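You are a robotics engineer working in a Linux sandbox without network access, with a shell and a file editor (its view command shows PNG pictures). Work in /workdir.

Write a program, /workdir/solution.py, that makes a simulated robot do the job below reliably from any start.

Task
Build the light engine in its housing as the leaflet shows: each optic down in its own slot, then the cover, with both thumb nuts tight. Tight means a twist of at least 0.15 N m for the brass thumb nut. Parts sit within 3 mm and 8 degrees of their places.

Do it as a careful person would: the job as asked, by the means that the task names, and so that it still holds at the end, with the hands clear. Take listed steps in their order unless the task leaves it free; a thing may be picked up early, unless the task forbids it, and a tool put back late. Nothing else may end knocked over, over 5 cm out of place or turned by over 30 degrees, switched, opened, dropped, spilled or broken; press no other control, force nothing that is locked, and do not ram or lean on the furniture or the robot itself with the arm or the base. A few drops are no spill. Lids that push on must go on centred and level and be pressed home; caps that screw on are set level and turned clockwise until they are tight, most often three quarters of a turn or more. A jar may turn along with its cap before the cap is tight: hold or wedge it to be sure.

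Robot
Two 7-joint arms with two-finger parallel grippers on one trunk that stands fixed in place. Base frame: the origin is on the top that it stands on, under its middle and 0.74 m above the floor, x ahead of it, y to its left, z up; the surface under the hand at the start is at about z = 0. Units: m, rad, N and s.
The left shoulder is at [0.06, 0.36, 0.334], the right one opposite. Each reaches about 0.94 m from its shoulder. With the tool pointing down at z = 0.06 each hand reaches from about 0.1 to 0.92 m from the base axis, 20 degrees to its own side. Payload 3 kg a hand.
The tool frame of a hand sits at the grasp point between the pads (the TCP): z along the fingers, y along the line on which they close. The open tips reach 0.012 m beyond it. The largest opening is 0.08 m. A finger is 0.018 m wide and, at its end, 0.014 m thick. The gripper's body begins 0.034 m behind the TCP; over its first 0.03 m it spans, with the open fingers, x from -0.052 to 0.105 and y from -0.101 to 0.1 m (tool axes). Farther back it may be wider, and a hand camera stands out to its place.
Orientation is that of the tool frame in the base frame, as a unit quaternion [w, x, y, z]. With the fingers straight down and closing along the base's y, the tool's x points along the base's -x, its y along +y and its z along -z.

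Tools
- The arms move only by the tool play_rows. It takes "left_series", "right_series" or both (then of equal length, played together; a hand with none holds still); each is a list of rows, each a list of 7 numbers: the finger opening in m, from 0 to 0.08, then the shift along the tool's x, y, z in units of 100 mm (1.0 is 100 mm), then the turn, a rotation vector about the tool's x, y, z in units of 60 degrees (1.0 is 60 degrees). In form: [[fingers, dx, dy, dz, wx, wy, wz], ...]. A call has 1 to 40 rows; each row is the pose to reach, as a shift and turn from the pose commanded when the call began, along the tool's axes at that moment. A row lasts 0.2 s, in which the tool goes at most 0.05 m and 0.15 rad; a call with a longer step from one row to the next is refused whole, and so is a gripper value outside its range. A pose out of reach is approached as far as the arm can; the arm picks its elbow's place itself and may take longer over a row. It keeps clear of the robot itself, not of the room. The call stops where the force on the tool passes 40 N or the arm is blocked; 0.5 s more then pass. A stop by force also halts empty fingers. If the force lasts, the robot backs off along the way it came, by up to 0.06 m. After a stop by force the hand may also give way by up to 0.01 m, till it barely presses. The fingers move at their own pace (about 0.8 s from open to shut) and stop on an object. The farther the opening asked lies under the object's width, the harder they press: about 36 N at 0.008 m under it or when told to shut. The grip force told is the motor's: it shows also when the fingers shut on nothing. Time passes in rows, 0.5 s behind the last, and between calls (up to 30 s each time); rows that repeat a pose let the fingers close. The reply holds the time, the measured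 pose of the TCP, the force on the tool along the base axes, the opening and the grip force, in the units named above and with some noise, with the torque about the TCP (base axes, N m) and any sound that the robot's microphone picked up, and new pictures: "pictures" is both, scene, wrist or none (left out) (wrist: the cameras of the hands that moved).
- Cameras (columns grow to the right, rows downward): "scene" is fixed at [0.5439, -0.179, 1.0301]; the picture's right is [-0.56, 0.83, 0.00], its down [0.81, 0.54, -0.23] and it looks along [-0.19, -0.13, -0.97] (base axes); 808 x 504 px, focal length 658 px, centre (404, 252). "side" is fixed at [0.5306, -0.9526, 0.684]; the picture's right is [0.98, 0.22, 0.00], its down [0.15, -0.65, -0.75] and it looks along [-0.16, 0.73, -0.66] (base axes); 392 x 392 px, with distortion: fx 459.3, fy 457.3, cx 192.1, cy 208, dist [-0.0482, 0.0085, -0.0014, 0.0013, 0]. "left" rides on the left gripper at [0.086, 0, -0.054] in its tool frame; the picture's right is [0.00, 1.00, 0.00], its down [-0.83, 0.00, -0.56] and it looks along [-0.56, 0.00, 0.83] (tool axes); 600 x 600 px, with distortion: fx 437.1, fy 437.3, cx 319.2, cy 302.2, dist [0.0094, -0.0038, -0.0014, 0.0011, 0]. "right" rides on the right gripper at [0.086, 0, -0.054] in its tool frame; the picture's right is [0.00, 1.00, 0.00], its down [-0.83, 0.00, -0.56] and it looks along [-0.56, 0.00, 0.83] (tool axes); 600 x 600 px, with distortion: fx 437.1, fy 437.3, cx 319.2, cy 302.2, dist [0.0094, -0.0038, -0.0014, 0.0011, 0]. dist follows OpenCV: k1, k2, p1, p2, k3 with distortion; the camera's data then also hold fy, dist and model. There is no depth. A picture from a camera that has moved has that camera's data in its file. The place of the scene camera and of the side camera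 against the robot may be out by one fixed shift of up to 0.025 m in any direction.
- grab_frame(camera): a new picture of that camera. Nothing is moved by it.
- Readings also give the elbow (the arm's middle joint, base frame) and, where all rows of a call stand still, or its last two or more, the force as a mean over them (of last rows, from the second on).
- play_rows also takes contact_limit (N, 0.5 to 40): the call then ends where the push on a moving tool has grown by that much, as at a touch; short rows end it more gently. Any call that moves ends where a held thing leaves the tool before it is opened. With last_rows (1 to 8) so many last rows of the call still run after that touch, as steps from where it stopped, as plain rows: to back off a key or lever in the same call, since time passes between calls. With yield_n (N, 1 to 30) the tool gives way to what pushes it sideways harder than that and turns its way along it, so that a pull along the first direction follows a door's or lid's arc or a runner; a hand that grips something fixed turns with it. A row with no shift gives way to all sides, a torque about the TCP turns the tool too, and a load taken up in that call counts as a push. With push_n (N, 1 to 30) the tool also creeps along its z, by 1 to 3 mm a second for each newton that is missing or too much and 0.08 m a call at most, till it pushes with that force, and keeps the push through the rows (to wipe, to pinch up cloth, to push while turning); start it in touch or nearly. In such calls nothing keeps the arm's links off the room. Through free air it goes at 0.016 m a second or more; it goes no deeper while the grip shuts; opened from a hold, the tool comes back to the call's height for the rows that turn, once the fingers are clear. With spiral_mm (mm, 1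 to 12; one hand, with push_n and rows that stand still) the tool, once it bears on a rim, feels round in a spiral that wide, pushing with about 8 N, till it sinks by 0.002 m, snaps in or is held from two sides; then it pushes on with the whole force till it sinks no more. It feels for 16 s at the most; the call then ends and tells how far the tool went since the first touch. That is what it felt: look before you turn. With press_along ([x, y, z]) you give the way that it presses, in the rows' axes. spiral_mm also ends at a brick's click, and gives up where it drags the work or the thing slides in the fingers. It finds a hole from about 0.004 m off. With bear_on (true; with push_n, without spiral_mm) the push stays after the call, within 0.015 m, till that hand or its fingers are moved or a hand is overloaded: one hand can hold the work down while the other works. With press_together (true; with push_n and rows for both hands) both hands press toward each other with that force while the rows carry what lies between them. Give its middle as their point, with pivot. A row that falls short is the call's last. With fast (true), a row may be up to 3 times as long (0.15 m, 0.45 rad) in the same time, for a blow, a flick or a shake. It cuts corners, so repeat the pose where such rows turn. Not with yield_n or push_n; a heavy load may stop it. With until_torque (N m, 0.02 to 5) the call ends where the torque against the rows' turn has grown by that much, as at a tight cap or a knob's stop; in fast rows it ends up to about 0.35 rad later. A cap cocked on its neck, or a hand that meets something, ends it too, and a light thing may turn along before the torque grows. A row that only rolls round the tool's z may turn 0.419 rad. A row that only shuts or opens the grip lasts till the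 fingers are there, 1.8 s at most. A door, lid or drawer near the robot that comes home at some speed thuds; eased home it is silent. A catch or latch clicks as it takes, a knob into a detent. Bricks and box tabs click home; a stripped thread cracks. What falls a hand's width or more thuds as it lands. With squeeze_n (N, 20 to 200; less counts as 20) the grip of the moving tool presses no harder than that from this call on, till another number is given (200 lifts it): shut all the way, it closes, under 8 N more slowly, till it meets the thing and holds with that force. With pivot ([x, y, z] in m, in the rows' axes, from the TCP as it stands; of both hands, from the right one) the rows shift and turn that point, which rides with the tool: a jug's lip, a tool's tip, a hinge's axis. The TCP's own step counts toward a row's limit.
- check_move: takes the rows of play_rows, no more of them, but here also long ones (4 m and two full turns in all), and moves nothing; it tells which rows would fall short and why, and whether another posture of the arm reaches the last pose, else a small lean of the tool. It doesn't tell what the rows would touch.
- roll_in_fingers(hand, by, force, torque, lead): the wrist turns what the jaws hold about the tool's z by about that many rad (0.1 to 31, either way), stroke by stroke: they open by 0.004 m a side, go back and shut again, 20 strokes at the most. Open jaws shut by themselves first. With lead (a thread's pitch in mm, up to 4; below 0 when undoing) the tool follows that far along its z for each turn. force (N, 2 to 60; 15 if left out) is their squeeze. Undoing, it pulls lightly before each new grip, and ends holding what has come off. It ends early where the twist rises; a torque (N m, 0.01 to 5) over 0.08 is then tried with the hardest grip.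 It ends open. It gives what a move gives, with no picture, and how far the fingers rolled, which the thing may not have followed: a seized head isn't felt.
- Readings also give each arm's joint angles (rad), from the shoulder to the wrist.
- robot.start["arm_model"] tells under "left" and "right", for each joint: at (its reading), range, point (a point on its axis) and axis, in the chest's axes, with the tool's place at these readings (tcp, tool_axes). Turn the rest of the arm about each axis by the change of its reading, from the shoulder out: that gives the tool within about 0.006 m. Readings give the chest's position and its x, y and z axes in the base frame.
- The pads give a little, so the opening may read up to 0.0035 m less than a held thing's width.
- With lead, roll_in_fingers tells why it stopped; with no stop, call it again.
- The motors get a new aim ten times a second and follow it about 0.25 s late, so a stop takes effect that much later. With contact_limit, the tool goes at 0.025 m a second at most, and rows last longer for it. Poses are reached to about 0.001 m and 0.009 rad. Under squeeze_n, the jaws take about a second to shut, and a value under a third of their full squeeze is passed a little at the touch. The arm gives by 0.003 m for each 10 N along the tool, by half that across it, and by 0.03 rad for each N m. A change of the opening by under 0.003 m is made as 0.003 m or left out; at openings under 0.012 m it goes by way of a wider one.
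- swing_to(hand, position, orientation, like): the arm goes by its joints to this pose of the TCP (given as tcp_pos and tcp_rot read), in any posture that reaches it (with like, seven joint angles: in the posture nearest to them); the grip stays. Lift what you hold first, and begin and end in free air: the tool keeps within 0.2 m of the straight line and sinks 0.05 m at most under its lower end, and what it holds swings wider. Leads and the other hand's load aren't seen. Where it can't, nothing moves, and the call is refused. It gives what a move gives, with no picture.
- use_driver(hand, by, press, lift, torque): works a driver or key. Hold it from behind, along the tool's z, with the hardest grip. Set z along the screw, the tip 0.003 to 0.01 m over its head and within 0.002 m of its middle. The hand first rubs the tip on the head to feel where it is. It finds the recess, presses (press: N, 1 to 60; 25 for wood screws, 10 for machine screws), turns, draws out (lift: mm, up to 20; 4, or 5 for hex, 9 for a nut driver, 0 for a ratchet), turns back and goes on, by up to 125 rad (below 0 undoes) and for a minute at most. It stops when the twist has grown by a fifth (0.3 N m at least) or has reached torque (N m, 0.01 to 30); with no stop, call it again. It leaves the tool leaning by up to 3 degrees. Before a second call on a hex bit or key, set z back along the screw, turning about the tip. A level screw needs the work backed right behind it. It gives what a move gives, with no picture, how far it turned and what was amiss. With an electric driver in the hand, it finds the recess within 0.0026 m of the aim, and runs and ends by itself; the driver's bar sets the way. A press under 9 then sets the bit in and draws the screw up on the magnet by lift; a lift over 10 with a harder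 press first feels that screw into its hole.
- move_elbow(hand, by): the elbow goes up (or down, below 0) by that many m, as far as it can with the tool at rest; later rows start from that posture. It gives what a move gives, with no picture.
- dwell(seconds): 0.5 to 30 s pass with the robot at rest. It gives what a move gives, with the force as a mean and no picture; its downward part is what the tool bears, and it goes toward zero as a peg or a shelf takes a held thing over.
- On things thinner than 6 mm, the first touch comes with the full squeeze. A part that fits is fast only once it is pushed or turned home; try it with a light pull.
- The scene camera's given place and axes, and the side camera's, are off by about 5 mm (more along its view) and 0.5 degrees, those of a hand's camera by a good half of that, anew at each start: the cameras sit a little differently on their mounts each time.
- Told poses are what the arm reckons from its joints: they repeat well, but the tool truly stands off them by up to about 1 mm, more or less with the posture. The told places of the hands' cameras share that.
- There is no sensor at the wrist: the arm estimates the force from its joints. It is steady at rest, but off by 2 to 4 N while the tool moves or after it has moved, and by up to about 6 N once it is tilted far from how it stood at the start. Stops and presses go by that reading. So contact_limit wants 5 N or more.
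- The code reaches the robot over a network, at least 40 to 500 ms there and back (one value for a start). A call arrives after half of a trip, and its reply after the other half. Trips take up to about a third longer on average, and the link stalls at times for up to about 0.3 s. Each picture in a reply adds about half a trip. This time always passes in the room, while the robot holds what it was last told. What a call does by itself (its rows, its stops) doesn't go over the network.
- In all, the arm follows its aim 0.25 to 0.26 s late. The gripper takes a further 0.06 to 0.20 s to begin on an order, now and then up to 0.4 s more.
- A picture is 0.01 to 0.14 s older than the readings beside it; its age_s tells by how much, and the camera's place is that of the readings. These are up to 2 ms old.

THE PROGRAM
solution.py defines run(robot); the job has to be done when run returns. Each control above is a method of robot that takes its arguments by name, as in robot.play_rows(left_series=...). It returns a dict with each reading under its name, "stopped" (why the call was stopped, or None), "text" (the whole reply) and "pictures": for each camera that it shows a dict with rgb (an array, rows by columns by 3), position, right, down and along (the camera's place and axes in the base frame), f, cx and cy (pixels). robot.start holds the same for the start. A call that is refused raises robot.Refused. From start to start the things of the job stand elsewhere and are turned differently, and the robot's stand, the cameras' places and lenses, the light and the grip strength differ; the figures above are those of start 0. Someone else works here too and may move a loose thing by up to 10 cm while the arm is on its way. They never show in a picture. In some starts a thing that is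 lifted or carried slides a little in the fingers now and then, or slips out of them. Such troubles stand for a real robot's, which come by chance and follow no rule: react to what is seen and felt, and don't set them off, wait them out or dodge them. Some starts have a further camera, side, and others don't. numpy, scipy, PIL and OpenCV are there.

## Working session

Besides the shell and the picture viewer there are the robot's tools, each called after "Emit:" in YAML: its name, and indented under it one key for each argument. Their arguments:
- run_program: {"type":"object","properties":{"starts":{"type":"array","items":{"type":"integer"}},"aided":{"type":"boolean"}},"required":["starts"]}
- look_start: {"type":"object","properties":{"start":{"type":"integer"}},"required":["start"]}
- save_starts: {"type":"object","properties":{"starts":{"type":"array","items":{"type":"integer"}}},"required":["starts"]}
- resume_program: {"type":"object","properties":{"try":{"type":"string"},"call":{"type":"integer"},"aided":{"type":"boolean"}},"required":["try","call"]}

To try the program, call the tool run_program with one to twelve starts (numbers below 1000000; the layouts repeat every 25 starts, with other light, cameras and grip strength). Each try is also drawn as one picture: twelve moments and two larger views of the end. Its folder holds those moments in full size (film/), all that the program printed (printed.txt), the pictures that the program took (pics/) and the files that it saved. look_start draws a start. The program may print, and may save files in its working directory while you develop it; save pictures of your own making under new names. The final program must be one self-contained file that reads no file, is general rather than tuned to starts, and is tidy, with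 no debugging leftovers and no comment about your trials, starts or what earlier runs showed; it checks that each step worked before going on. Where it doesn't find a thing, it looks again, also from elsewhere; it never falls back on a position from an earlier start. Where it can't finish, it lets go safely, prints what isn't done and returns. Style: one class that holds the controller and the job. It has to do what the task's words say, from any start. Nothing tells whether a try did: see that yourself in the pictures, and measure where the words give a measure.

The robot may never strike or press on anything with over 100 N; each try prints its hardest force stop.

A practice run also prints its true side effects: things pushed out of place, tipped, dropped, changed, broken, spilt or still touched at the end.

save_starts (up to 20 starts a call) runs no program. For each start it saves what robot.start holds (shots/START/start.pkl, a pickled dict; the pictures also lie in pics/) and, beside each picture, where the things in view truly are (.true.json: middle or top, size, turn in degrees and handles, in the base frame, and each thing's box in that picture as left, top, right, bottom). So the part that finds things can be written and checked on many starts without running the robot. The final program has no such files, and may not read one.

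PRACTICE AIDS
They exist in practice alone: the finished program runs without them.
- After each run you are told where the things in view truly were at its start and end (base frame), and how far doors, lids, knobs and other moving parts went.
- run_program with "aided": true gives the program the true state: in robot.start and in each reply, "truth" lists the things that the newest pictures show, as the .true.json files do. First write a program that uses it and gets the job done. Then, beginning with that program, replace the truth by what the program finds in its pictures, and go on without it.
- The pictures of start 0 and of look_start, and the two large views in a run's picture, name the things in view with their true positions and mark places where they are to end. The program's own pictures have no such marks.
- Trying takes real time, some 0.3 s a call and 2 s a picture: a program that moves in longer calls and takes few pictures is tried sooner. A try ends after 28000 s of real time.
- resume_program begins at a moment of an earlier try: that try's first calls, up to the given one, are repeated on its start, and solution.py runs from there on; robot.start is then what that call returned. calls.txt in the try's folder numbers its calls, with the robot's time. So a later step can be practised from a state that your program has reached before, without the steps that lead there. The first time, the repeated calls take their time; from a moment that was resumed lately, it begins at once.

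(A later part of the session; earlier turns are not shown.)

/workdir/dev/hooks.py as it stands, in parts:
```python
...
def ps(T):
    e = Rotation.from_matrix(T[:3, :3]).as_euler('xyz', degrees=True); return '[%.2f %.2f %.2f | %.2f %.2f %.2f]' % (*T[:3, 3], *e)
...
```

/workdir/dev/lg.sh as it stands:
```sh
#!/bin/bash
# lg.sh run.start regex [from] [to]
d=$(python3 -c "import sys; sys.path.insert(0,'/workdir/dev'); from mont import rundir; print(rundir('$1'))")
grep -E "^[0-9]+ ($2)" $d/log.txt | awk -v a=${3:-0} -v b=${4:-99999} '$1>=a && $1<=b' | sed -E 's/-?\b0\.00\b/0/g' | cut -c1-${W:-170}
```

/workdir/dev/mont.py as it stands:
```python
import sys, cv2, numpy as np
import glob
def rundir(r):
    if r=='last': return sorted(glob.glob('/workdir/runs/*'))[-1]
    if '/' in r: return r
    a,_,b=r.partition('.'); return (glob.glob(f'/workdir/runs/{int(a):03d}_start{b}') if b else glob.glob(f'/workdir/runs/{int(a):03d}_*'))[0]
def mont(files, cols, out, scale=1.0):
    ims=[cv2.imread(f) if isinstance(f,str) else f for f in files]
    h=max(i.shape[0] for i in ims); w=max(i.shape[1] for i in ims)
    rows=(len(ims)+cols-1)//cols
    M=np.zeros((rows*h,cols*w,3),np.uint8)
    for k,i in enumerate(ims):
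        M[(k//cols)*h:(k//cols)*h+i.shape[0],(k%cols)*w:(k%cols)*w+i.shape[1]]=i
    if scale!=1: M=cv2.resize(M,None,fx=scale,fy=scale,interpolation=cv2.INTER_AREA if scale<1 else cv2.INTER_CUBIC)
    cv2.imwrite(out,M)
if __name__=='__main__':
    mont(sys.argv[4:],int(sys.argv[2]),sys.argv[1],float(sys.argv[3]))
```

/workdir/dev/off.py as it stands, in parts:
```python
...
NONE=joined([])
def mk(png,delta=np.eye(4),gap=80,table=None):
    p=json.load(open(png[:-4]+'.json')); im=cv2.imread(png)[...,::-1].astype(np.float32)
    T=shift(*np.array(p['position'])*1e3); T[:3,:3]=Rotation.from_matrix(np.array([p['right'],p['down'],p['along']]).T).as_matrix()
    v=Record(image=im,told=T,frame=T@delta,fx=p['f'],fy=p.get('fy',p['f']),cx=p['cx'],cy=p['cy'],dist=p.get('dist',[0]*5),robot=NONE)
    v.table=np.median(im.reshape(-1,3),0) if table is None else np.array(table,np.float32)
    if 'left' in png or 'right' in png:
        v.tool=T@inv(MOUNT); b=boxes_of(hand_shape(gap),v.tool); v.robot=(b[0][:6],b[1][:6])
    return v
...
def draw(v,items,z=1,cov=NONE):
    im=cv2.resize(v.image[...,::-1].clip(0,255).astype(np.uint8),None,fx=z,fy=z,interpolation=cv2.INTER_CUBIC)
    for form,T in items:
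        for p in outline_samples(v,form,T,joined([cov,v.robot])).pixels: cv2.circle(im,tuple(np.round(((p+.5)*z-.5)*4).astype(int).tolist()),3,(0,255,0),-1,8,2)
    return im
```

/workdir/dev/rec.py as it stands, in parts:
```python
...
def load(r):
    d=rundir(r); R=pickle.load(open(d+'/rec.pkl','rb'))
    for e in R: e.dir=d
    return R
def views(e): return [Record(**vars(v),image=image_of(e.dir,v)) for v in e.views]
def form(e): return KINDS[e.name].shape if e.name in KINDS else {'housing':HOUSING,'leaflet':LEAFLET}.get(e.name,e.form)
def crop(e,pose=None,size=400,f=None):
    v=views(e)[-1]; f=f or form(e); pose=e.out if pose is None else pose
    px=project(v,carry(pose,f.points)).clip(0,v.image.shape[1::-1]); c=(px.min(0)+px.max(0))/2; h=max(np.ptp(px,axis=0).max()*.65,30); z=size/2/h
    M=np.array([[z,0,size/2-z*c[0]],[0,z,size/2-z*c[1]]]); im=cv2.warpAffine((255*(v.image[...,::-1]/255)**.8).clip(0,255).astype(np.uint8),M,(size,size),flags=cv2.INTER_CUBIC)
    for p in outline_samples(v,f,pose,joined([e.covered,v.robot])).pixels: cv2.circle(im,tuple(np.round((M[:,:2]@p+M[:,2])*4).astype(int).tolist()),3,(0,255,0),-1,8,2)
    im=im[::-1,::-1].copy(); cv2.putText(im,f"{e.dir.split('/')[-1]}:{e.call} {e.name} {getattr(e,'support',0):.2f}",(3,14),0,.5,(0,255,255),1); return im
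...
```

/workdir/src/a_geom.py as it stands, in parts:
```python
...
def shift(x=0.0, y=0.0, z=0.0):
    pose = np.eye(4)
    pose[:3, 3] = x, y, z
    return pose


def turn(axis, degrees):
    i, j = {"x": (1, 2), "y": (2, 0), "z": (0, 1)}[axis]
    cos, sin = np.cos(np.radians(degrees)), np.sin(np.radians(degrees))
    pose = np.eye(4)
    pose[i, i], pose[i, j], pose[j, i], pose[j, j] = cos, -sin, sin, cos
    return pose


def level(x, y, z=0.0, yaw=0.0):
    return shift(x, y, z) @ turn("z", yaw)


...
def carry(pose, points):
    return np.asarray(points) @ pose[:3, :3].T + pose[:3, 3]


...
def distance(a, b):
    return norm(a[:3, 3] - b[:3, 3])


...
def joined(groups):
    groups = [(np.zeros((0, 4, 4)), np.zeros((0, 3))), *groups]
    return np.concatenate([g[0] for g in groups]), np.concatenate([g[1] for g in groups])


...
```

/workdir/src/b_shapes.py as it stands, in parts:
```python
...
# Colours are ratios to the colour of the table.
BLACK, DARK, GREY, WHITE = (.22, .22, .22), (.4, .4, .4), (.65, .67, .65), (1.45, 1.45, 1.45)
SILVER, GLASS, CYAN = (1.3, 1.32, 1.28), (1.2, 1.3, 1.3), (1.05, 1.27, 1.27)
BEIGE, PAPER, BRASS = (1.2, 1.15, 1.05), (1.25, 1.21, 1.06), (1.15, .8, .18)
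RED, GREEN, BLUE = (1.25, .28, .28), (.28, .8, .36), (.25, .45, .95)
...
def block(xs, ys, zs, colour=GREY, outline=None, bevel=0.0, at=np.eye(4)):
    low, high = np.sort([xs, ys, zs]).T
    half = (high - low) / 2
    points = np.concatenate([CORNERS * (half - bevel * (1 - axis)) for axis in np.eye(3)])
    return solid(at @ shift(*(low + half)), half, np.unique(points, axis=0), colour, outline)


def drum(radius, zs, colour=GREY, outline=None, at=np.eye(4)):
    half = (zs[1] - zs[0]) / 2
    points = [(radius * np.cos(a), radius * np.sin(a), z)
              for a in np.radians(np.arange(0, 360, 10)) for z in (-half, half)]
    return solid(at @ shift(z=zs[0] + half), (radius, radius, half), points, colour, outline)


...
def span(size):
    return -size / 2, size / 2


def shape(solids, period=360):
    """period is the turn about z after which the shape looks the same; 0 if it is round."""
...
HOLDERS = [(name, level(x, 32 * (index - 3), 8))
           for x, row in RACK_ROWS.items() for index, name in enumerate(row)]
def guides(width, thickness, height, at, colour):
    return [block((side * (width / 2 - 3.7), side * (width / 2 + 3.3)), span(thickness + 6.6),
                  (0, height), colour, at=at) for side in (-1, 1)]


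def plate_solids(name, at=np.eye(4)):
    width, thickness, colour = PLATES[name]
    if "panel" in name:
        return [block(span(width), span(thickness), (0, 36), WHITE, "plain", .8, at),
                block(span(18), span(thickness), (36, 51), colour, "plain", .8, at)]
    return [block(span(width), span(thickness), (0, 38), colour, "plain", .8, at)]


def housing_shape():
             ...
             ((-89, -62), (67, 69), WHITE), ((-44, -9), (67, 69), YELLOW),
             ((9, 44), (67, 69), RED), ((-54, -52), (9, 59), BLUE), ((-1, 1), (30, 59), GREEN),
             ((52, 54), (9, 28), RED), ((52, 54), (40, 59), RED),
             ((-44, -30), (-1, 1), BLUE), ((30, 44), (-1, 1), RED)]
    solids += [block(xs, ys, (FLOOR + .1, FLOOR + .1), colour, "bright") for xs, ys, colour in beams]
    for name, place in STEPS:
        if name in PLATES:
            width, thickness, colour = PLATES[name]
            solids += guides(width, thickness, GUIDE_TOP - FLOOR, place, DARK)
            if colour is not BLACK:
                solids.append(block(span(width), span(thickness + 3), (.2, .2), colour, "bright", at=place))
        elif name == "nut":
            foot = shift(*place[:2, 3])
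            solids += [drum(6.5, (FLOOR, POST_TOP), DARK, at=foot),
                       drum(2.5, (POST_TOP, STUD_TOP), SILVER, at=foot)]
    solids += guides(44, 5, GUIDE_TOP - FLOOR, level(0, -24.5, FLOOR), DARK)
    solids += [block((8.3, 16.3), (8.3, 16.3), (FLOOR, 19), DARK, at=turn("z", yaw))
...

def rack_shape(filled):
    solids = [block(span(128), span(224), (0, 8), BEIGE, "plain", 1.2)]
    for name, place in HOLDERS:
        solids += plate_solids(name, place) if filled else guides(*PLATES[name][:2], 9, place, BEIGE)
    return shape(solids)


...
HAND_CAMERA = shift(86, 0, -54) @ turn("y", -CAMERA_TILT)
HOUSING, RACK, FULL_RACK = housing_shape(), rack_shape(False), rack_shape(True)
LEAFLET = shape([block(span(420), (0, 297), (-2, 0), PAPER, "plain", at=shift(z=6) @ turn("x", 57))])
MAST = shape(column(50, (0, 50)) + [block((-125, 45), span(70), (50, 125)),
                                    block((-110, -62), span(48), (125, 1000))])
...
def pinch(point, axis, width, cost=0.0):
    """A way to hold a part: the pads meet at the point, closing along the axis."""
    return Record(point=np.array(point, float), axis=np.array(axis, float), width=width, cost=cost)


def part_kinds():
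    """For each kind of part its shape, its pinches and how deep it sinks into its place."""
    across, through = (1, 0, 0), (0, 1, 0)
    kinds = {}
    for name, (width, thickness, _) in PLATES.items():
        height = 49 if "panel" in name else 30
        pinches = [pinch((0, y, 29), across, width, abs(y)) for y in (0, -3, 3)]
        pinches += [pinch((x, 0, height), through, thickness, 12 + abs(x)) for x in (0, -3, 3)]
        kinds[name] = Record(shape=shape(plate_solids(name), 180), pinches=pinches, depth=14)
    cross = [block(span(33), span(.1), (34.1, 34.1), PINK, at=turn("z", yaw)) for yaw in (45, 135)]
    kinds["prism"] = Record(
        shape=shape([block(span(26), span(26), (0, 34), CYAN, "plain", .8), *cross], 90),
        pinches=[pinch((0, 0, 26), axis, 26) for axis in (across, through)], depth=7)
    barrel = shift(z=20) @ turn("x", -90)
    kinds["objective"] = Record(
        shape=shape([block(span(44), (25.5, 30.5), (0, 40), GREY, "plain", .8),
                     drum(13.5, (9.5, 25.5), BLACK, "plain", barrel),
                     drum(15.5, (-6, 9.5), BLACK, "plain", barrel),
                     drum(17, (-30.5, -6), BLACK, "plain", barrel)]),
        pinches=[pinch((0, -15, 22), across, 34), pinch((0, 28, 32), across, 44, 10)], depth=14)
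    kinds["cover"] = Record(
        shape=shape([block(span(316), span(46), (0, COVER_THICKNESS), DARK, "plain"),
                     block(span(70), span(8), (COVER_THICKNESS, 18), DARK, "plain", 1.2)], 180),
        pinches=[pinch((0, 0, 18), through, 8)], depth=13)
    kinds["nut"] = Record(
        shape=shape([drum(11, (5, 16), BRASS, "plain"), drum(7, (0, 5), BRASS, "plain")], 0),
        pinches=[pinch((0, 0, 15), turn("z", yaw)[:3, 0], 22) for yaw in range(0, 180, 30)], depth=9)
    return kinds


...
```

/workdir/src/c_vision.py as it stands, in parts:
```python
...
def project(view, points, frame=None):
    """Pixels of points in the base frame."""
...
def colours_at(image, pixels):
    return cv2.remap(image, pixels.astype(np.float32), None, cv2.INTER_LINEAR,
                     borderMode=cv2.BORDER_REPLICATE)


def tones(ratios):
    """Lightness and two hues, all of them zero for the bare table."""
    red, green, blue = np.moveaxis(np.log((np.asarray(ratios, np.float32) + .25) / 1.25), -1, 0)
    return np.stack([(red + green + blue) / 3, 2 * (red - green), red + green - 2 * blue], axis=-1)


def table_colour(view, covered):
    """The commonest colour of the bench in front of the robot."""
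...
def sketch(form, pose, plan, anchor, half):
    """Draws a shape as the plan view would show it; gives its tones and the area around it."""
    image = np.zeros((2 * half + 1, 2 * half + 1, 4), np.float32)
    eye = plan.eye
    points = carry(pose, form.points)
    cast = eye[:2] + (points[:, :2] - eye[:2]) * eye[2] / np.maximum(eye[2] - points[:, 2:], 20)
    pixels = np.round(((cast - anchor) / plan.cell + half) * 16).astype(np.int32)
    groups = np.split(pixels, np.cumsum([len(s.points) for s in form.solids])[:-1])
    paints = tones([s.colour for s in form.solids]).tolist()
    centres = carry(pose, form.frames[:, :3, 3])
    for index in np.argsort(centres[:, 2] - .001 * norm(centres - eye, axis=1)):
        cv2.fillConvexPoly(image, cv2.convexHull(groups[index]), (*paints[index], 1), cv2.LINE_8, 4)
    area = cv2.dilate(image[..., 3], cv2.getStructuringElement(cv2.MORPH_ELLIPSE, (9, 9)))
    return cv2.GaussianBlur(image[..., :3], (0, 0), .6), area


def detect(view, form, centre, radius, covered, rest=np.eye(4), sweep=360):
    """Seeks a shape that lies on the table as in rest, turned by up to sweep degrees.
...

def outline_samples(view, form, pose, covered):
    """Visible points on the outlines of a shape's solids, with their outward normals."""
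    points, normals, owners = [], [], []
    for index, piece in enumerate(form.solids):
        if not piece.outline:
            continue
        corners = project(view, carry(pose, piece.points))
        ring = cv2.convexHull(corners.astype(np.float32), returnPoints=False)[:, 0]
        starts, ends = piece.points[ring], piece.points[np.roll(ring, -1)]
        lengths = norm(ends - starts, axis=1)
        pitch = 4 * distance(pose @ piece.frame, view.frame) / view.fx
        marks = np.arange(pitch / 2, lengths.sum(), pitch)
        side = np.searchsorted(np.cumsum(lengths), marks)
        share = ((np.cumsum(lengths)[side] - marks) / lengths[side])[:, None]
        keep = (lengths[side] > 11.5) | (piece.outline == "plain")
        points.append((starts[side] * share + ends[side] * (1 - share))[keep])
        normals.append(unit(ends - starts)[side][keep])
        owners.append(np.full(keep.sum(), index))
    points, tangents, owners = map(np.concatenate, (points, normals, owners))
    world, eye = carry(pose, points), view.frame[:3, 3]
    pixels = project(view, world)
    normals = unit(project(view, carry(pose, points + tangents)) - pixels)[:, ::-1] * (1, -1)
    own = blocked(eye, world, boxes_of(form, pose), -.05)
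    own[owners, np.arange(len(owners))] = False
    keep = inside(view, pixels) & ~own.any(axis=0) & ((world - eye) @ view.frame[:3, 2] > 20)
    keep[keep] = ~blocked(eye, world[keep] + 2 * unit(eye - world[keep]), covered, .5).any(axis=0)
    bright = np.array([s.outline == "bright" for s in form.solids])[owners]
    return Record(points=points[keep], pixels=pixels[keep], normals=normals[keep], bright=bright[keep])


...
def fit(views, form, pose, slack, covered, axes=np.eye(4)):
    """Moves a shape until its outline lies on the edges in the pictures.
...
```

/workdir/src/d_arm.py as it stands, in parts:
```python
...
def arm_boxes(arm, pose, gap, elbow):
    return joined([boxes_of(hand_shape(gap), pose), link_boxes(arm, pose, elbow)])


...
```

```bash
cd /workdir/dev && cat > t7.py <<'E'
from rec import *
ims=[]
for r in ('8.10','9.7','13.2','13.6','7.0'):
    R=load(r)
    for n in ('prism','nut'):
        es=[e for e in R if e.op=='fit' and e.name==n and e.support>.76][:1]
        for e in es:
            v=views(e)[-1]; px=project(v,carry(e.out,form(e).points)); m=np.zeros(v.image.shape[:2],np.uint8); cv2.fillConvexPoly(m,cv2.convexHull(px.round().astype(np.int32)),1)
            ring=cv2.dilate(m,np.ones((61,61),np.uint8))-cv2.dilate(m,np.ones((31,31),np.uint8)); m=cv2.erode(m,np.ones((3,3),np.uint8))
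            print(r,n,e.call,e.support.round(2),np.percentile(v.image[m>0]/v.table,[15,50,85],axis=0).ravel(),np.median(v.image[ring>0]/v.table,0))
            ims.append(crop(e,size=200))
mont(ims,5,'/workdir/view/m1.png')
E
python3 t7.py
```

```text
8.10 prism 13 0.98 [1.15 1.08 1.17 1.21 1.32 1.36 1.27 1.37 1.38] [1.01 1.   1.01]
8.10 nut 13 0.89 [0.77 0.57 0.23 1.78 1.45 0.55 1.79 1.5  0.62] [0.99 1.   1.  ]
9.7 prism 22 0.97 [0.69 0.77 0.78 1.27 1.35 1.4  1.33 1.43 1.46] [1.01 1.03 1.03]
9.7 nut 13 0.89 [0.65 0.51 0.22 1.81 1.42 0.53 1.87 1.47 0.6 ] [1.06 1.07 1.07]
13.2 prism 11 0.97 [0.9  0.96 1.   1.2  1.34 1.38 1.3  1.37 1.4 ] [0.9  0.9  0.92]
13.2 nut 11 0.95 [0.56 0.44 0.21 1.47 1.14 0.39 1.52 1.18 0.51] [0.98 0.98 0.99]
13.6 prism 13 1.0 [1.09 1.07 1.15 1.14 1.22 1.26 1.18 1.26 1.29] [0.91 0.91 0.92]
13.6 nut 13 0.94 [0.56 0.44 0.18 1.3  1.02 0.36 1.43 1.12 0.43] [0.94 0.94 0.95]
7.0 prism 22 0.95 [0.71 0.81 0.8  1.21 1.31 1.34 1.29 1.37 1.39] [1.05 1.06 1.06]
7.0 nut 13 1.0 [0.61 0.47 0.18 1.71 1.33 0.48 1.75 1.38 0.56] [0.98 0.98 0.99]
```

View /workdir/view/m1.png

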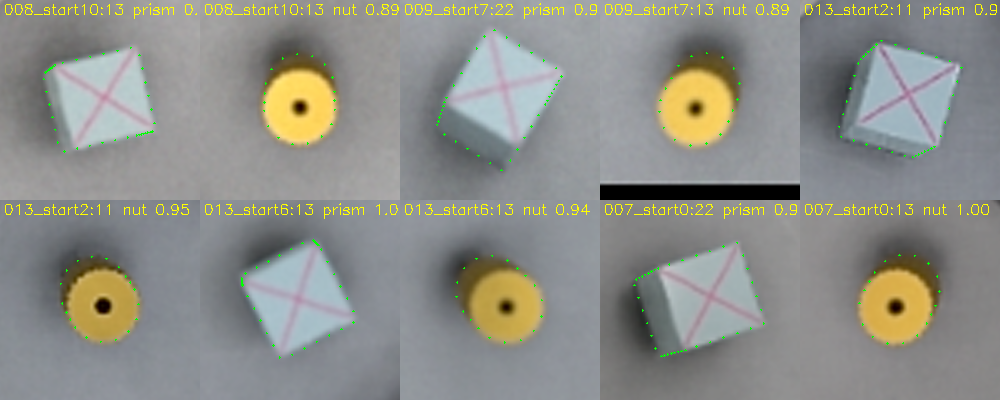

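```bash
cd /workdir && python3 - <<'E'
p='src/c_vision.py'; s=open(p).read()
old=s[s.index("    groups = np.split(pixels"):s.index("    area = cv2.dilate(image")]
new='''    cuts = np.cumsum([len(s.points) for s in form.solids])[:-1]
    groups, heights = np.split(pixels, cuts), np.split(points[:, 2], cuts)
    lit, shaded = tones(np.multiply.outer([1, .55], [s.colour for s in form.solids])).tolist()
    centres = carry(pose, form.frames[:, :3, 3])
    for index in np.argsort(centres[:, 2] - .001 * norm(centres - eye, axis=1)):
        corners = groups[index]
        if form.solids[index].outline == "plain" and form is not LEAFLET:
            cv2.fillConvexPoly(image, cv2.convexHull(corners), (*shaded[index], 1), cv2.LINE_8, 4)
            corners = corners[heights[index] > heights[index].max() - 2]
        cv2.fillConvexPoly(image, cv2.convexHull(corners), (*lit[index], 1), cv2.LINE_8, 4)
'''
s=s.replace(old,new); open(p,'w').write(s)
p='src/b_shapes.py'; s=open(p).read()
s=s.replace("(1.05, 1.27, 1.27)","(1.25, 1.38, 1.4)").replace("(1.15, .8, .18)","(1.65, 1.3, .48)")
old=s[s.index("        shape=shape([block(span(44), (25.5"):s.index("        pinches=[pinch((0, -15, 22)")]
new='''        shape=shape([block(span(44), (25.5, 30.5), (0, 40), GREY, "plain", .8),
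                     drum(13.25, (8.7, 25.5), BLACK, "sides", barrel),
                     drum(15, (-9, 8.7), BLACK, "sides", barrel),
                     drum(16, (-5.8, -4.2), SILVER, "plain", barrel),
                     drum(16.75, (-30, -9), DARK, "plain", barrel)]),
'''
s=s.replace(old,new).replace("(.65, .67, .65)","(.85, .87, .85)"); open(p,'w').write(s)
E
cd dev && cat > t8.py <<'E'
from rec import *
import collections
names=sys.argv[1].split(',')
for r in sys.argv[2:]:
    R=load(r); out=collections.defaultdict(list)
    for e in R:
        if e.op=='detect' and e.name in names:
            v=views(e)[-1]; f=form(e)
            if e.name=='rack': f=shape(RACK.solids+[p for n,h in HOLDERS for p in plate_solids(n,h)])
            res=detect(v,f,e.centre,e.radius,e.covered,*e.args); t=[]; seen=[]
            for l,p in res:
                if l>.25 and not any(distance(p,q)<10 for q in seen):
                    seen.append(p); g=fit([v],f,p,(4,4,0,0,0,3 if f.period else 0),e.covered); t.append('%.2f/%.2f'%(l,g.support))
            if t: out[e.name].append('%d(was %.2f): %s'%(e.call,e.out[0][0],' '.join(t)))
    for k in out: print(r,k,' | '.join(out[k]))
E
python3 t8.py prism,nut,objective,cover,rack 8.10 9.7 13.2 13.6 7.0
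```

```text
8.10 rack 13(was 0.31): 0.35/0.54 0.31/0.20 | 16(was 0.53): 0.62/0.88
8.10 cover 13(was 0.86): 0.86/0.99 0.60/0.50
8.10 objective 13(was 0.79): 0.79/0.67
8.10 prism 13(was 0.56): 0.64/0.97 0.25/0.45
8.10 nut 13(was 0.90): 0.96/0.75 0.27/0.65 | 13(was 0.89): 0.95/0.74 0.27/0.65
9.7 rack 13(was 0.28): 0.29/0.27 0.26/0.06 | 16(was 0.50): 0.61/0.73 0.26/0.20
9.7 cover 13(was 0.92): 0.92/0.97
9.7 objective 13(was 0.86): 0.88/0.92 0.80/0.56 0.66/0.51
9.7 prism 13(was 0.13): 0.34/0.58 0.27/0.65 | 16(was 0.10): 0.35/0.64 | 22(was 0.47): 0.66/0.97
9.7 nut 13(was 0.91): 0.96/0.68 0.96/0.89 0.37/0.62 0.27/0.52 | 13(was 0.91): 0.96/0.68 0.37/0.62 0.27/0.52 0.26/0.77
13.2 rack 11(was 0.34): 0.35/0.60 0.35/0.48 0.30/0.13 0.28/0.26 | 14(was 0.61): 0.70/0.87
13.2 cover 11(was 0.94): 0.93/1.00
13.2 objective 11(was 0.89): 0.87/0.62 0.82/0.72
13.2 prism 11(was 0.54): 0.67/0.97
13.2 nut 11(was 0.90): 0.95/0.95 0.31/0.60 | 11(was 0.65): 0.73/0.00 0.31/0.60 | 17(was 0.28): 0.30/0.67 0.26/0.10 | 20(was 0.89): 0.96/1.00 0.32/0.33
13.6 rack 13(was 0.27): 0.29/0.31 | 16(was 0.45): 0.56/0.82
13.6 cover 13(was 0.94): 0.94/0.96 0.36/0.49
13.6 objective 13(was 0.87): 0.92/0.77 0.52/0.54 0.44/0.31 0.42/0.43 | 19(was 0.87): 0.88/0.93 0.49/0.51 0.40/0.36 | 22(was 0.76): 0.76/0.49 0.67/0.37 | 29(was 0.85): 0.85/0.26 0.40/0.23 0.32/0.32 | 32(was 0.61): 0.61/0.33 0.49/0.19 | 35(was 0.86): 0.83/0.14 0.82/0.19 0.81/0.36
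13.6 prism 13(was 0.49): 0.57/1.00
13.6 nut 13(was 0.88): 0.94/0.94 | 19(was 0.89): 0.95/0.89 0.25/0.11
7.0 rack 13(was 0.26): 0.32/0.45 0.31/0.52 0.31/0.22 0.30/0.27 | 16(was 0.44): 0.53/0.89 0.26/0.26
7.0 cover 13(was 0.94): 0.94/1.00 0.65/0.65
7.0 objective 13(was 0.89): 0.89/0.79 0.81/0.53 0.62/0.54
7.0 prism 13(was 0.12): 0.25/0.47 | 16(was 0.10): 0.25/0.00 0.25/0.00 | 19(was 0.19): 0.30/0.39 0.25/0.54 | 22(was 0.35): 0.55/0.92 0.28/0.25
7.0 nut 13(was 0.91): 0.96/0.89 0.45/0.67 0.30/0.68 | 13(was 0.40): 0.45/0.67 0.30/0.68
```

```bash
cd /workdir/dev && cat > t9.py <<'E'
from rec import *
ims=[]
for r,c in (('8.10',13),('9.7',13),('13.2',11),('13.6',13),('7.0',13)):
    e=[e for e in load(r) if e.op=='detect' and e.name=='objective' and e.call==c][0]
    v=views(e)[-1]; f=form(e); seen=[]
    for l,p in detect(v,f,e.centre,e.radius,e.covered,*e.args):
        if l>.7 and not any(distance(p,q)<10 for q in seen):
            seen.append(p); g=fit([v],f,p,(4,4,0,0,0,3),e.covered); e.support=g.support; ims.append(crop(e,g.pose,250)); print(r,l,ps(p),ps(g.pose))
mont(ims,4,'/workdir/view/m1.png')
E
python3 t9.py
```

```text
8.10 0.791035532951355 [527.89 130.89 0.00 | 0.00 0.00 -163.12] [528.64 130.48 0.00 | 0.00 0.00 -162.17]
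9.7 0.8817547559738159 [272.41 -366.22 0.00 | 0.00 0.00 0.00] [270.64 -368.25 0.00 | 0.00 0.00 2.97]
9.7 0.7967163920402527 [502.70 -33.78 0.00 | 0.00 0.00 -146.25] [503.60 -30.58 0.00 | 0.00 0.00 -145.62]
13.2 0.8740457892417908 [537.88 -249.50 0.00 | 0.00 0.00 -56.25] [537.36 -258.50 0.00 | 0.00 0.00 -58.38]
13.2 0.8227205872535706 [532.30 136.80 0.00 | 0.00 0.00 -163.12] [531.59 136.28 0.00 | 0.00 0.00 -161.69]
13.6 0.9204732775688171 [344.65 -53.58 0.00 | 0.00 0.00 106.88] [344.83 -53.06 0.00 | 0.00 0.00 106.10]
7.0 0.8884938359260559 [330.85 -57.40 0.00 | 0.00 0.00 5.62] [326.70 -57.36 -0.00 | 0.00 0.00 4.03]
7.0 0.806215763092041 [524.00 148.75 0.00 | 0.00 0.00 -112.50] [518.76 149.48 0.00 | 0.00 0.00 -115.38]
```

View /workdir/view/m1.png

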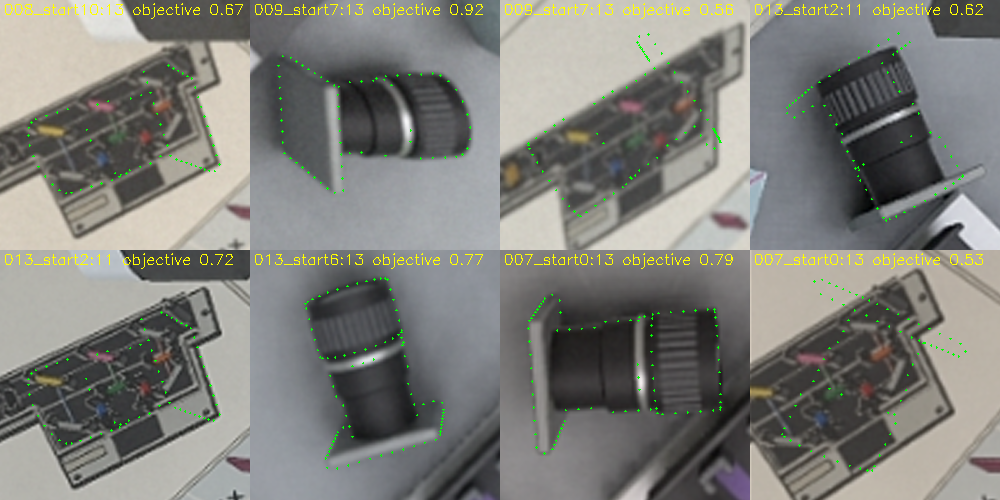

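```bash
cd /workdir && for r in 8.10 9.7 13.2 13.6 7.0; do echo $r; dev/lg.sh $r "seek leaflet|MAP (leaflet|housing|objective)"; done; cd dev; cat > t9.py <<'E'
from rec import *
ims=[]
for r,c in (('8.10',13),('13.2',11),('7.0',13)):
    R=load(r); e=[e for e in R if e.op=='detect' and e.name=='objective' and e.call==c][0]
    L=[x for x in R if x.op=='fit' and x.name=='leaflet' and x.call==c]
    v=views(e)[-1]; ims.append(draw(v,[(LEAFLET,x.out) for x in L[:1]])[::-1,::-1])
mont(ims,3,'/workdir/view/m1.png',.8)
E
python3 t9.py
```

```text
8.10
13 seek leaflet 0.41 0.99 137 [588.91 -214.02 0 | 0 0 -46.07]
13 seek leaflet 0.40 0.20 188 [549.53 -256.16 0 | 0 0 -39.29]
13 seek leaflet 0.38 0.31 231 [387.29 24.89 0 | 0 0 -92.97]
13 seek leaflet 0.33 0.35 167 [544.96 -9.43 0 | 0 0 -89.05]
37 MAP housing [368.45 -285.03 -0.27 | 0.03 0.06 -44.76]
37 MAP leaflet [588.91 -214.02 0 | 0 0 -46.07]
37 MAP objective [528.39 130.38 0 | 0 0 -162.09]
9.7
13 seek leaflet 0.53 0.42 248 [481.66 -227.45 0 | 0 0 -46.44]
13 seek leaflet 0.49 0.32 251 [416.60 -4.39 0 | 0 0 -93.94]
13 seek leaflet 0.48 0.42 205 [563.61 -253.59 0 | 0 0 -23.89]
13 seek leaflet 0.39 0.46 167 [568.51 -81.03 0 | 0 0 -49.09]
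16 seek leaflet 0.57 0.58 275 [497.09 -242.32 0 | 0 0 -46.44]
16 seek leaflet 0.56 0.58 275 [497.15 -242.39 0 | 0 0 -46.44]
16 seek leaflet 0.48 0.42 104 [378.53 -7.69 0 | 0 0 -86.65]
16 seek leaflet 0.45 0.33 204 [552.23 -74.03 0 | 0 0 -90.21]
44 MAP housing [367.97 -285.12 -0.49 | 0.05 0.10 -44.90]
44 MAP leaflet [497.09 -242.32 0 | 0 0 -46.44]
44 MAP objective [270.73 -368.11 0 | 0 0 2.81]
13.2
11 seek leaflet 0.45 0.98 136 [584.50 -212.59 0 | 0 0 -47.37]
11 seek leaflet 0.44 0.80 198 [509.48 -131.07 0 | 0 0 -47.40]
11 seek leaflet 0.41 0.28 257 [426.32 36.20 0 | 0 0 -92.51]
11 seek leaflet 0.37 0.38 148 [557.64 -3.11 0 | 0 0 -98.21]
41 MAP housing [368.23 -285.05 0.26 | 0 0.06 -45.04]
41 MAP leaflet [584.50 -212.59 0 | 0 0 -47.37]
41 MAP objective [537.02 -258.92 0 | 0 0 114.75]
13.6
13 seek leaflet 0.50 0.77 185 [536.83 -149.38 0 | 0 0 -47.86]
13 seek leaflet 0.45 0.45 198 [552.57 -140.42 0 | 0 0 -42.55]
13 seek leaflet 0.45 0.19 194 [454.93 15.47 0 | 0 0 -89.76]
13 seek leaflet 0.42 0.38 163 [521.40 -71.39 0 | 0 0 -71.89]
56 MAP housing [368.34 -285.38 -0.15 | 0.02 0 -44.85]
56 MAP leaflet [536.83 -149.38 0 | 0 0 -47.86]
56 MAP objective None
7.0
13 seek leaflet 0.40 0.85 170 [606.89 -185.90 0 | 0 0 -40.00]
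13 seek leaflet 0.40 0.41 191 [543.87 -275.51 0 | 0 0 -39.96]
13 seek leaflet 0.37 0.18 243 [398.49 19.01 0 | 0 0 -79.00]
13 seek leaflet 0.32 0.19 174 [538.18 -5.43 0 | 0 0 -92.92]
43 MAP housing [369.36 -285.12 -0.48 | 0.03 0.05 -44.80]
43 MAP leaflet [606.89 -185.90 0 | 0 0 -40.00]
43 MAP objective [331.92 -56.64 0 | 0 0 -173.01]
```

View /workdir/view/m1.png

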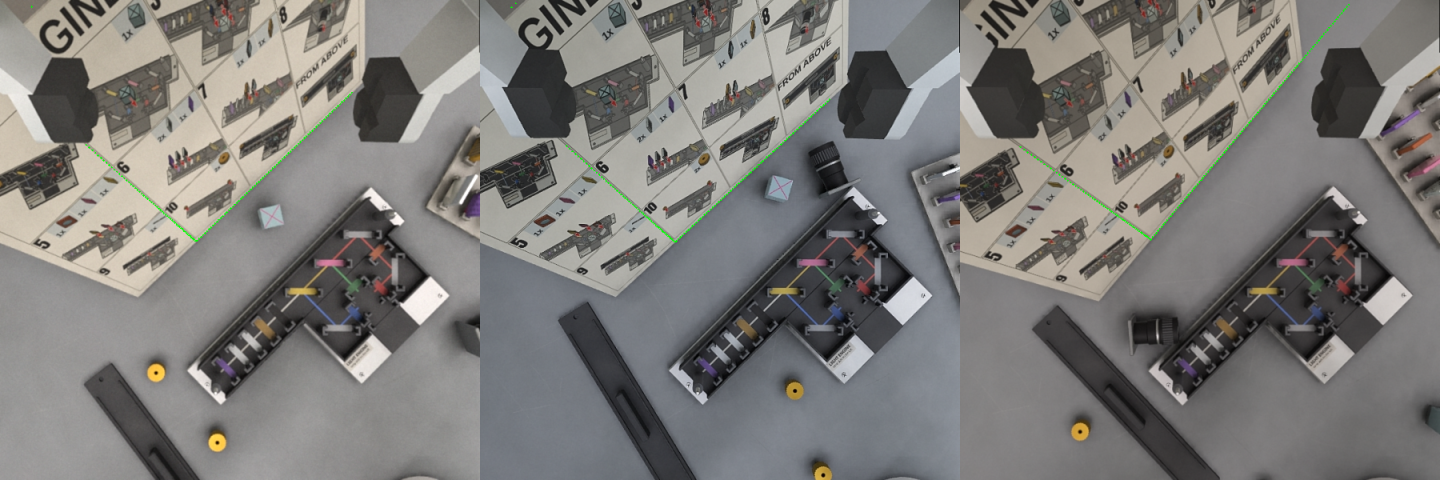

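```bash
cd /workdir && ls runs/013_start2/pics | head -14; python3 dev/mont.py view/m1.png 3 .6 $(for r in 013_start2 009_start7 013_start6; do ls runs/$r/pics/*scene.png | sed -n 2p; done) $(for s in 1 5 11 14 18 21; do ls shots/$s/pics/*scene.png; done)
```

```text
000_left.json
000_left.png
000_right.json
000_right.png
000_scene.json
000_scene.png
000_side.json
000_side.png
006_scene.json
006_scene.png
010_right.json
010_right.png
013_right.json
013_right.png
```

View /workdir/view/m1.png

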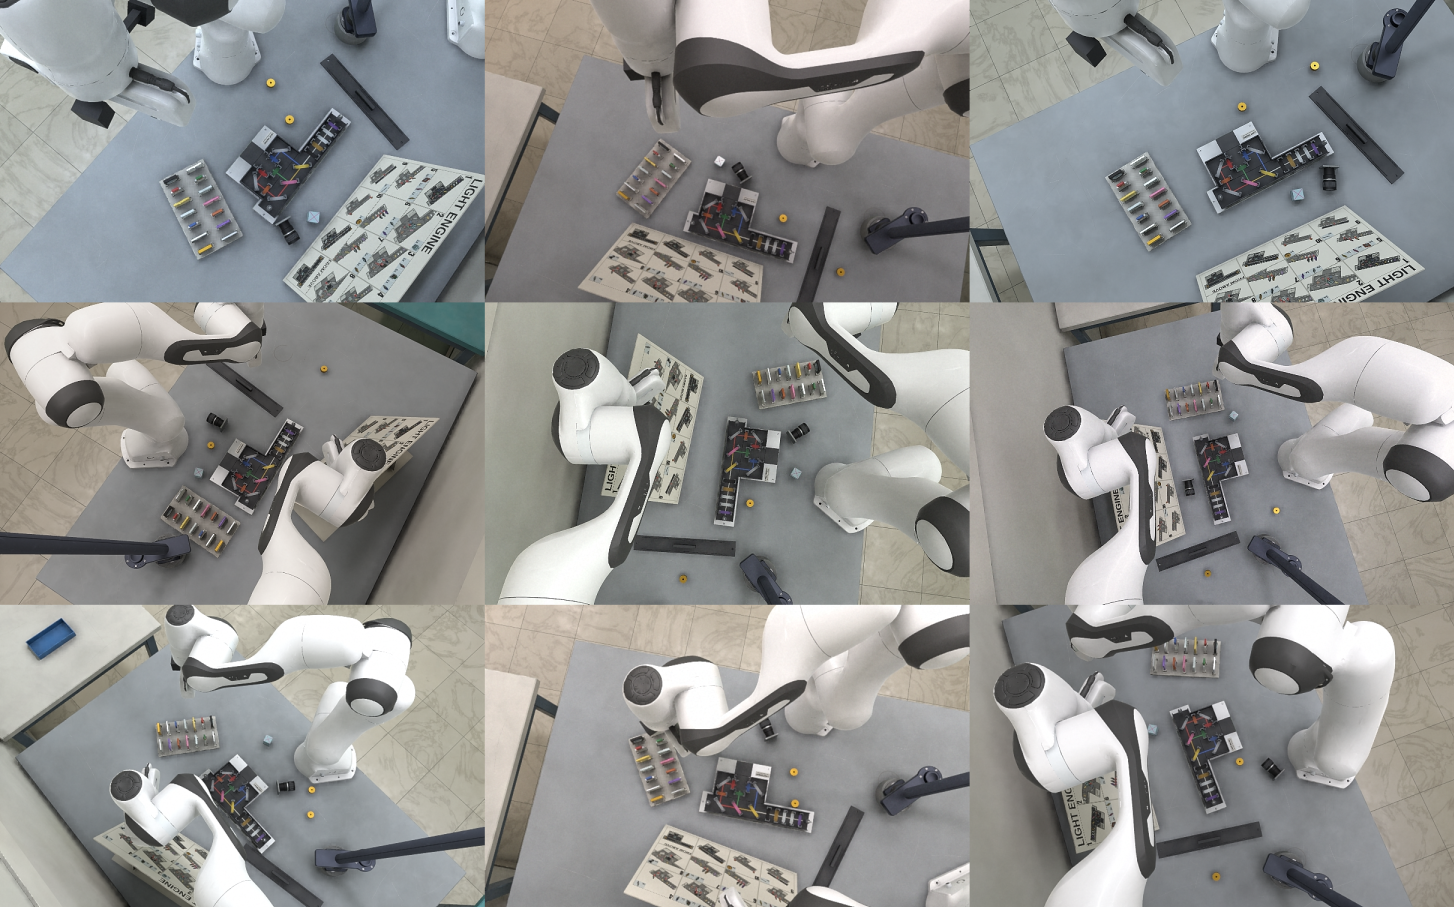

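```bash
cd /workdir && python3 - <<'E'
p='src/b_shapes.py'; s=open(p).read()
s=s.replace('''HOUSING, RACK, FULL_RACK = housing_shape(), rack_shape(False), rack_shape(True)
LEAFLET = shape([block(span(420), (0, 297), (-2, 0), PAPER, "plain", at=shift(z=6) @ turn("x", 57))])
''','''HOUSING, RACK = housing_shape(), rack_shape()
EASEL = shift(z=6) @ turn("x", 57)
LEAFLET = shape([block(span(420), (0, 297), (-2, 0), outline="plain", at=EASEL)])
''')
s=s.replace("def rack_shape(filled):","def rack_shape():").replace("solids += plate_solids(name, place) if filled else guides(","solids += guides(")
s=s.replace("BEIGE, PAPER, BRASS = (1.2, 1.15, 1.05), (1.25, 1.21, 1.06), ","BEIGE, BRASS = (1.2, 1.15, 1.05), ")
s=s.replace('''shape([block(span(26), span(26), (0, 34), CYAN, "plain", .8), *cross], 90)''','''shape([block(span(26), span(26), (0, 34), CYAN, "plain", .8), *cross], 90)''')
s=s.replace('''shape=shape([drum(11, (5, 16), BRASS, "plain"), drum(7, (0, 5), BRASS, "plain")], 0),''','''shape=shape([drum(7, (0, 5), BRASS, "plain"), drum(11, (5, 16), BRASS, "plain"),
                     drum(11, (16, 16.1), BRASS, "plain"), drum(2.3, (16.1, 16.2), BLACK, "plain")], 0),''')
open(p,'w').write(s)
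p='src/c_vision.py'; s=open(p).read()
s=s.replace(' and form is not LEAFLET','')
s=s.replace('''def outline_samples(''','''def detect_leaflet(views, housing):
    """The pose behind the housing with paper on the sheet's lower half and none around it."""
    dice = np.random.default_rng(0)
    spots = dice.uniform((-260, -50, 0), (260, 150, 0), (500, 3))
    on_sheet, spots = (np.abs(spots[:, 0]) < 210) & (spots[:, 1] > 0), carry(EASEL, spots)
    maps = []
    for view in views:
        light, red, yellow = np.moveaxis(tones(cv2.blur(view.image, (3, 3)) / view.table), -1, 0)
        paper, table = (yellow > .15) & (np.abs(red) < .3), (yellow < .08) & (np.abs(light) < .25)
        maps.append(np.pad(np.dstack([paper, table])[1:-1, 1:-1], ((1, 1), (1, 1), (0, 0))))
    best = np.array([-60.0, 190, 0, 0])
    for scale in (1, .4, .15, .05):
        trials = best + scale * dice.standard_normal((1000, 4)) * (80, 60, 0, 8)
        points = np.array([carry(housing @ level(*trial), spots) for trial in trials])
        paper, table = np.moveaxis(sum(colours_at(np.float32(marks), project(view, points))
                                       for view, marks in zip(views, maps)), -1, 0)
        best = trials[np.argmax(np.where(on_sheet, paper - .5 * table, -paper).sum(axis=1))]
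    return housing @ level(*best)


def outline_samples(''')
open(p,'w').write(s)
E
cd dev; cat t3.py | cut -c1-200 | head -20; cat > t10.py <<'E'
from off import *
ims=[]
for s in range(25):
    d=f'/workdir/shots/{s}/pics/'
    v=mk(glob.glob(d+'*scene.png')[0]); st=pickle.load(open(f'/workdir/shots/{s}/start.pkl','rb'))
    bx=[]
    for side in('left','right'):
        m=st['arm_model'][side]; a=Record(shoulder=1000*np.add(st['chest position'],m['point'][0]),twist=0)
        w,*q=st[side+'_tcp_rot']; P=shift(*1000*np.array(st[side+'_tcp_pos'])); P[:3,:3]=Rotation.from_quat([*q,w]).as_matrix(); bx.append(arm_boxes(a,P,80,1000*np.array(st[side+'_elbow'])))
    v.robot=joined(bx); v.table=table_colour(v,v.robot)
    r=detect(v,HOUSING,np.array([350.,0,0]),600,v.robot); H=fit([v],HOUSING,r[0][1],(4,4,0,0,0,3),NONE).pose
    t=time.time(); L=detect_leaflet([v],H); f=fit([v],LEAFLET,L,(5,5,0,0,0,1.5),NONE)
    print(s,'%.2f'%r[0][0],ps(inv(H)@L),ps(inv(L)@f.pose),'%.2f %d %.1fs'%(f.support,f.count,time.time()-t))
    ims.append(draw(v,[(LEAFLET,f.pose)]))
mont(ims,5,'/workdir/view/m1.png',.4)
E
python3 t10.py
```

```text
from off import *
ims=[]
for s in range(25):
    v=mk(f'/workdir/shots/{s}/pics/000_scene.png')
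    g=np.stack(np.broadcast_arrays(np.arange(100,600,10.),np.arange(-500,500,10.)[:,None],0.),-1); px=project(v,g)
    c=colours_at(v.image,px)[inside(v,px)]; v.table=np.median(c,0)
    st=pickle.load(open(f'/workdir/shots/{s}/start.pkl','rb')); bx=[boxes_of(MAST,np.eye(4))]
    for side,y in (('left',360),('right',-360)):
        arm=Record(shoulder=np.array([60,y,334.]),twist=0); q=st[side+'_tcp_rot']; T=shift(*np.array(st[side+'_tcp_pos'])*1e3); T[:3,:3]=Rotation.from_quat(q[1:]+q[:1]).as_matrix()
        bx+=[arm_boxes(arm,T,80,np.array(st[side+'_elbow'])*1e3),boxes_of(ARM_BASE,shift(60,y))]
    v.robot=joined(bx)
    t=time.time(); r=detect(v,HOUSING,(350,0),600,v.robot)
    f=fit([v],HOUSING,r[0][1],(4,4,0,0,0,1.5),NONE); t=time.time()
    k=detect(v,LEAFLET,carry(f.pose,(-60,270,0)),180,joined([v.robot,boxes_of(HOUSING,f.pose),boxes_of(OUT_OF_BOUNDS,f.pose)]),turn('z',yaw_of(f.pose)-45),90); kf=fit([v],LEAFLET,k[0][1],(8,8,0,0,0,3)
    print(s,[round(a,2) for a,b in r],round(f.support,2),[round(a,2) for a,b in k],ps(inv(f.pose)@kf.pose),round(kf.support,2),kf.count,round(time.time()-t,1))
    im=draw(v,[(HOUSING,f.pose),(LEAFLET,kf.pose)])
    for fr,h in zip(*v.robot): cv2.polylines(im,[cv2.convexHull(project(v,carry(fr,CORNERS*h)).clip(-5000,5000).astype(np.int32))],True,(0,0,255))
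    ims.append(im)
mont(ims[:6],3,'/workdir/view/m1.png',.65)
0 0.81 [-6.13 225.15 0.00 | 0.00 0.00 5.10] [-5.75 -0.30 0.00 | 0.00 0.00 -0.23] 0.68 105 0.2s
1 0.77 [-160.21 228.47 0.00 | 0.00 0.00 -7.57] [4.77 -10.22 0.00 | 0.00 0.00 -0.11] 0.71 49 0.2s
2 0.81 [-5.58 207.78 0.00 | 0.00 0.00 -2.08] [2.03 -0.88 0.00 | 0.00 0.00 -0.09] 0.78 144 0.2s
3 0.81 [-33.26 174.40 0.00 | 0.00 0.00 3.34] [6.08 -0.30 0.00 | 0.00 0.00 -0.47] 0.85 98 0.2s
4 0.79 [-115.51 242.95 0.00 | 0.00 0.00 -9.98] [-3.82 -5.02 0.00 | 0.00 0.00 -1.80] 0.88 83 0.2s
5 0.83 [21.82 209.25 0.00 | 0.00 0.00 -3.20] [-0.51 -3.53 0.00 | 0.00 0.00 0.01] 0.91 128 0.2s
6 0.81 [19.95 218.52 0.00 | 0.00 0.00 -3.10] [-2.02 -0.42 0.00 | 0.00 0.00 0.13] 0.84 119 0.2s
7 0.81 [57.33 125.38 0.00 | 0.00 0.00 -0.60] [0.59 -0.61 0.00 | 0.00 0.00 -0.67] 0.86 136 0.2s
8 0.85 [109.74 193.81 0.00 | 0.00 0.00 10.53] [0.35 -2.10 0.00 | 0.00 0.00 1.10] 0.30 108 0.2s
9 0.83 [54.80 216.70 0.00 | 0.00 0.00 16.89] [-0.49 -2.43 0.00 | 0.00 0.00 -0.39] 0.92 108 0.2s
10 0.81 [-14.04 213.10 0.00 | 0.00 0.00 -3.31] [10.10 -3.64 0.00 | 0.00 0.00 2.20] 0.93 110 0.2s
11 0.83 [-30.10 210.16 0.00 | 0.00 0.00 0.27] [0.64 -1.84 0.00 | 0.00 0.00 -0.45] 0.93 92 0.2s
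12 0.79 [-58.56 232.40 0.00 | 0.00 0.00 12.53] [-2.39 -4.55 0.00 | 0.00 0.00 -0.34] 0.87 111 0.2s
13 0.86 [-19.70 324.70 0.00 | 0.00 0.00 -10.93] [2.48 -3.58 0.00 | 0.00 0.00 3.81] 0.78 91 0.2s
14 0.76 [-34.20 345.48 0.00 | 0.00 0.00 15.80] [-7.32 -1.94 0.00 | 0.00 0.00 -1.30] 0.41 71 0.2s
15 0.84 [-51.46 225.44 0.00 | 0.00 0.00 -6.67] [0.38 -2.25 0.00 | 0.00 0.00 -0.22] 0.98 90 0.2s
16 0.82 [-100.18 229.67 0.00 | 0.00 0.00 -2.19] [-1.64 -4.36 0.00 | 0.00 0.00 0.14] 0.98 95 0.2s
17 0.86 [-27.67 222.35 0.00 | 0.00 0.00 2.25] [-18.25 8.01 0.00 | 0.00 0.00 -2.65] 0.48 101 0.2s
18 0.80 [7.92 199.04 0.00 | 0.00 0.00 -5.25] [-14.54 -11.77 0.00 | 0.00 0.00 -3.89] 0.84 134 0.2s
19 0.72 [-56.16 210.45 0.00 | 0.00 0.00 -0.57] [3.22 -0.23 0.00 | 0.00 0.00 1.83] 0.85 124 0.2s
20 0.82 [1.56 223.76 0.00 | 0.00 0.00 7.95] [0.04 -0.93 0.00 | 0.00 0.00 0.07] 1.00 60 0.2s
21 0.82 [-97.79 342.10 0.00 | 0.00 0.00 -8.89] [0.00 0.00 0.00 | 0.00 0.00 0.00] 0.00 0 0.2s
22 0.82 [-39.53 229.79 0.00 | 0.00 0.00 -8.21] [-0.97 -1.27 0.00 | 0.00 0.00 -0.01] 0.97 100 0.2s
23 0.76 [0.10 351.20 0.00 | 0.00 0.00 4.84] [0.24 -5.07 0.00 | 0.00 0.00 0.92] 0.70 67 0.2s
24 0.84 [75.36 194.47 0.00 | 0.00 0.00 1.36] [-1.73 -1.82 0.00 | 0.00 0.00 -0.01] 0.85 114 0.2s
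```

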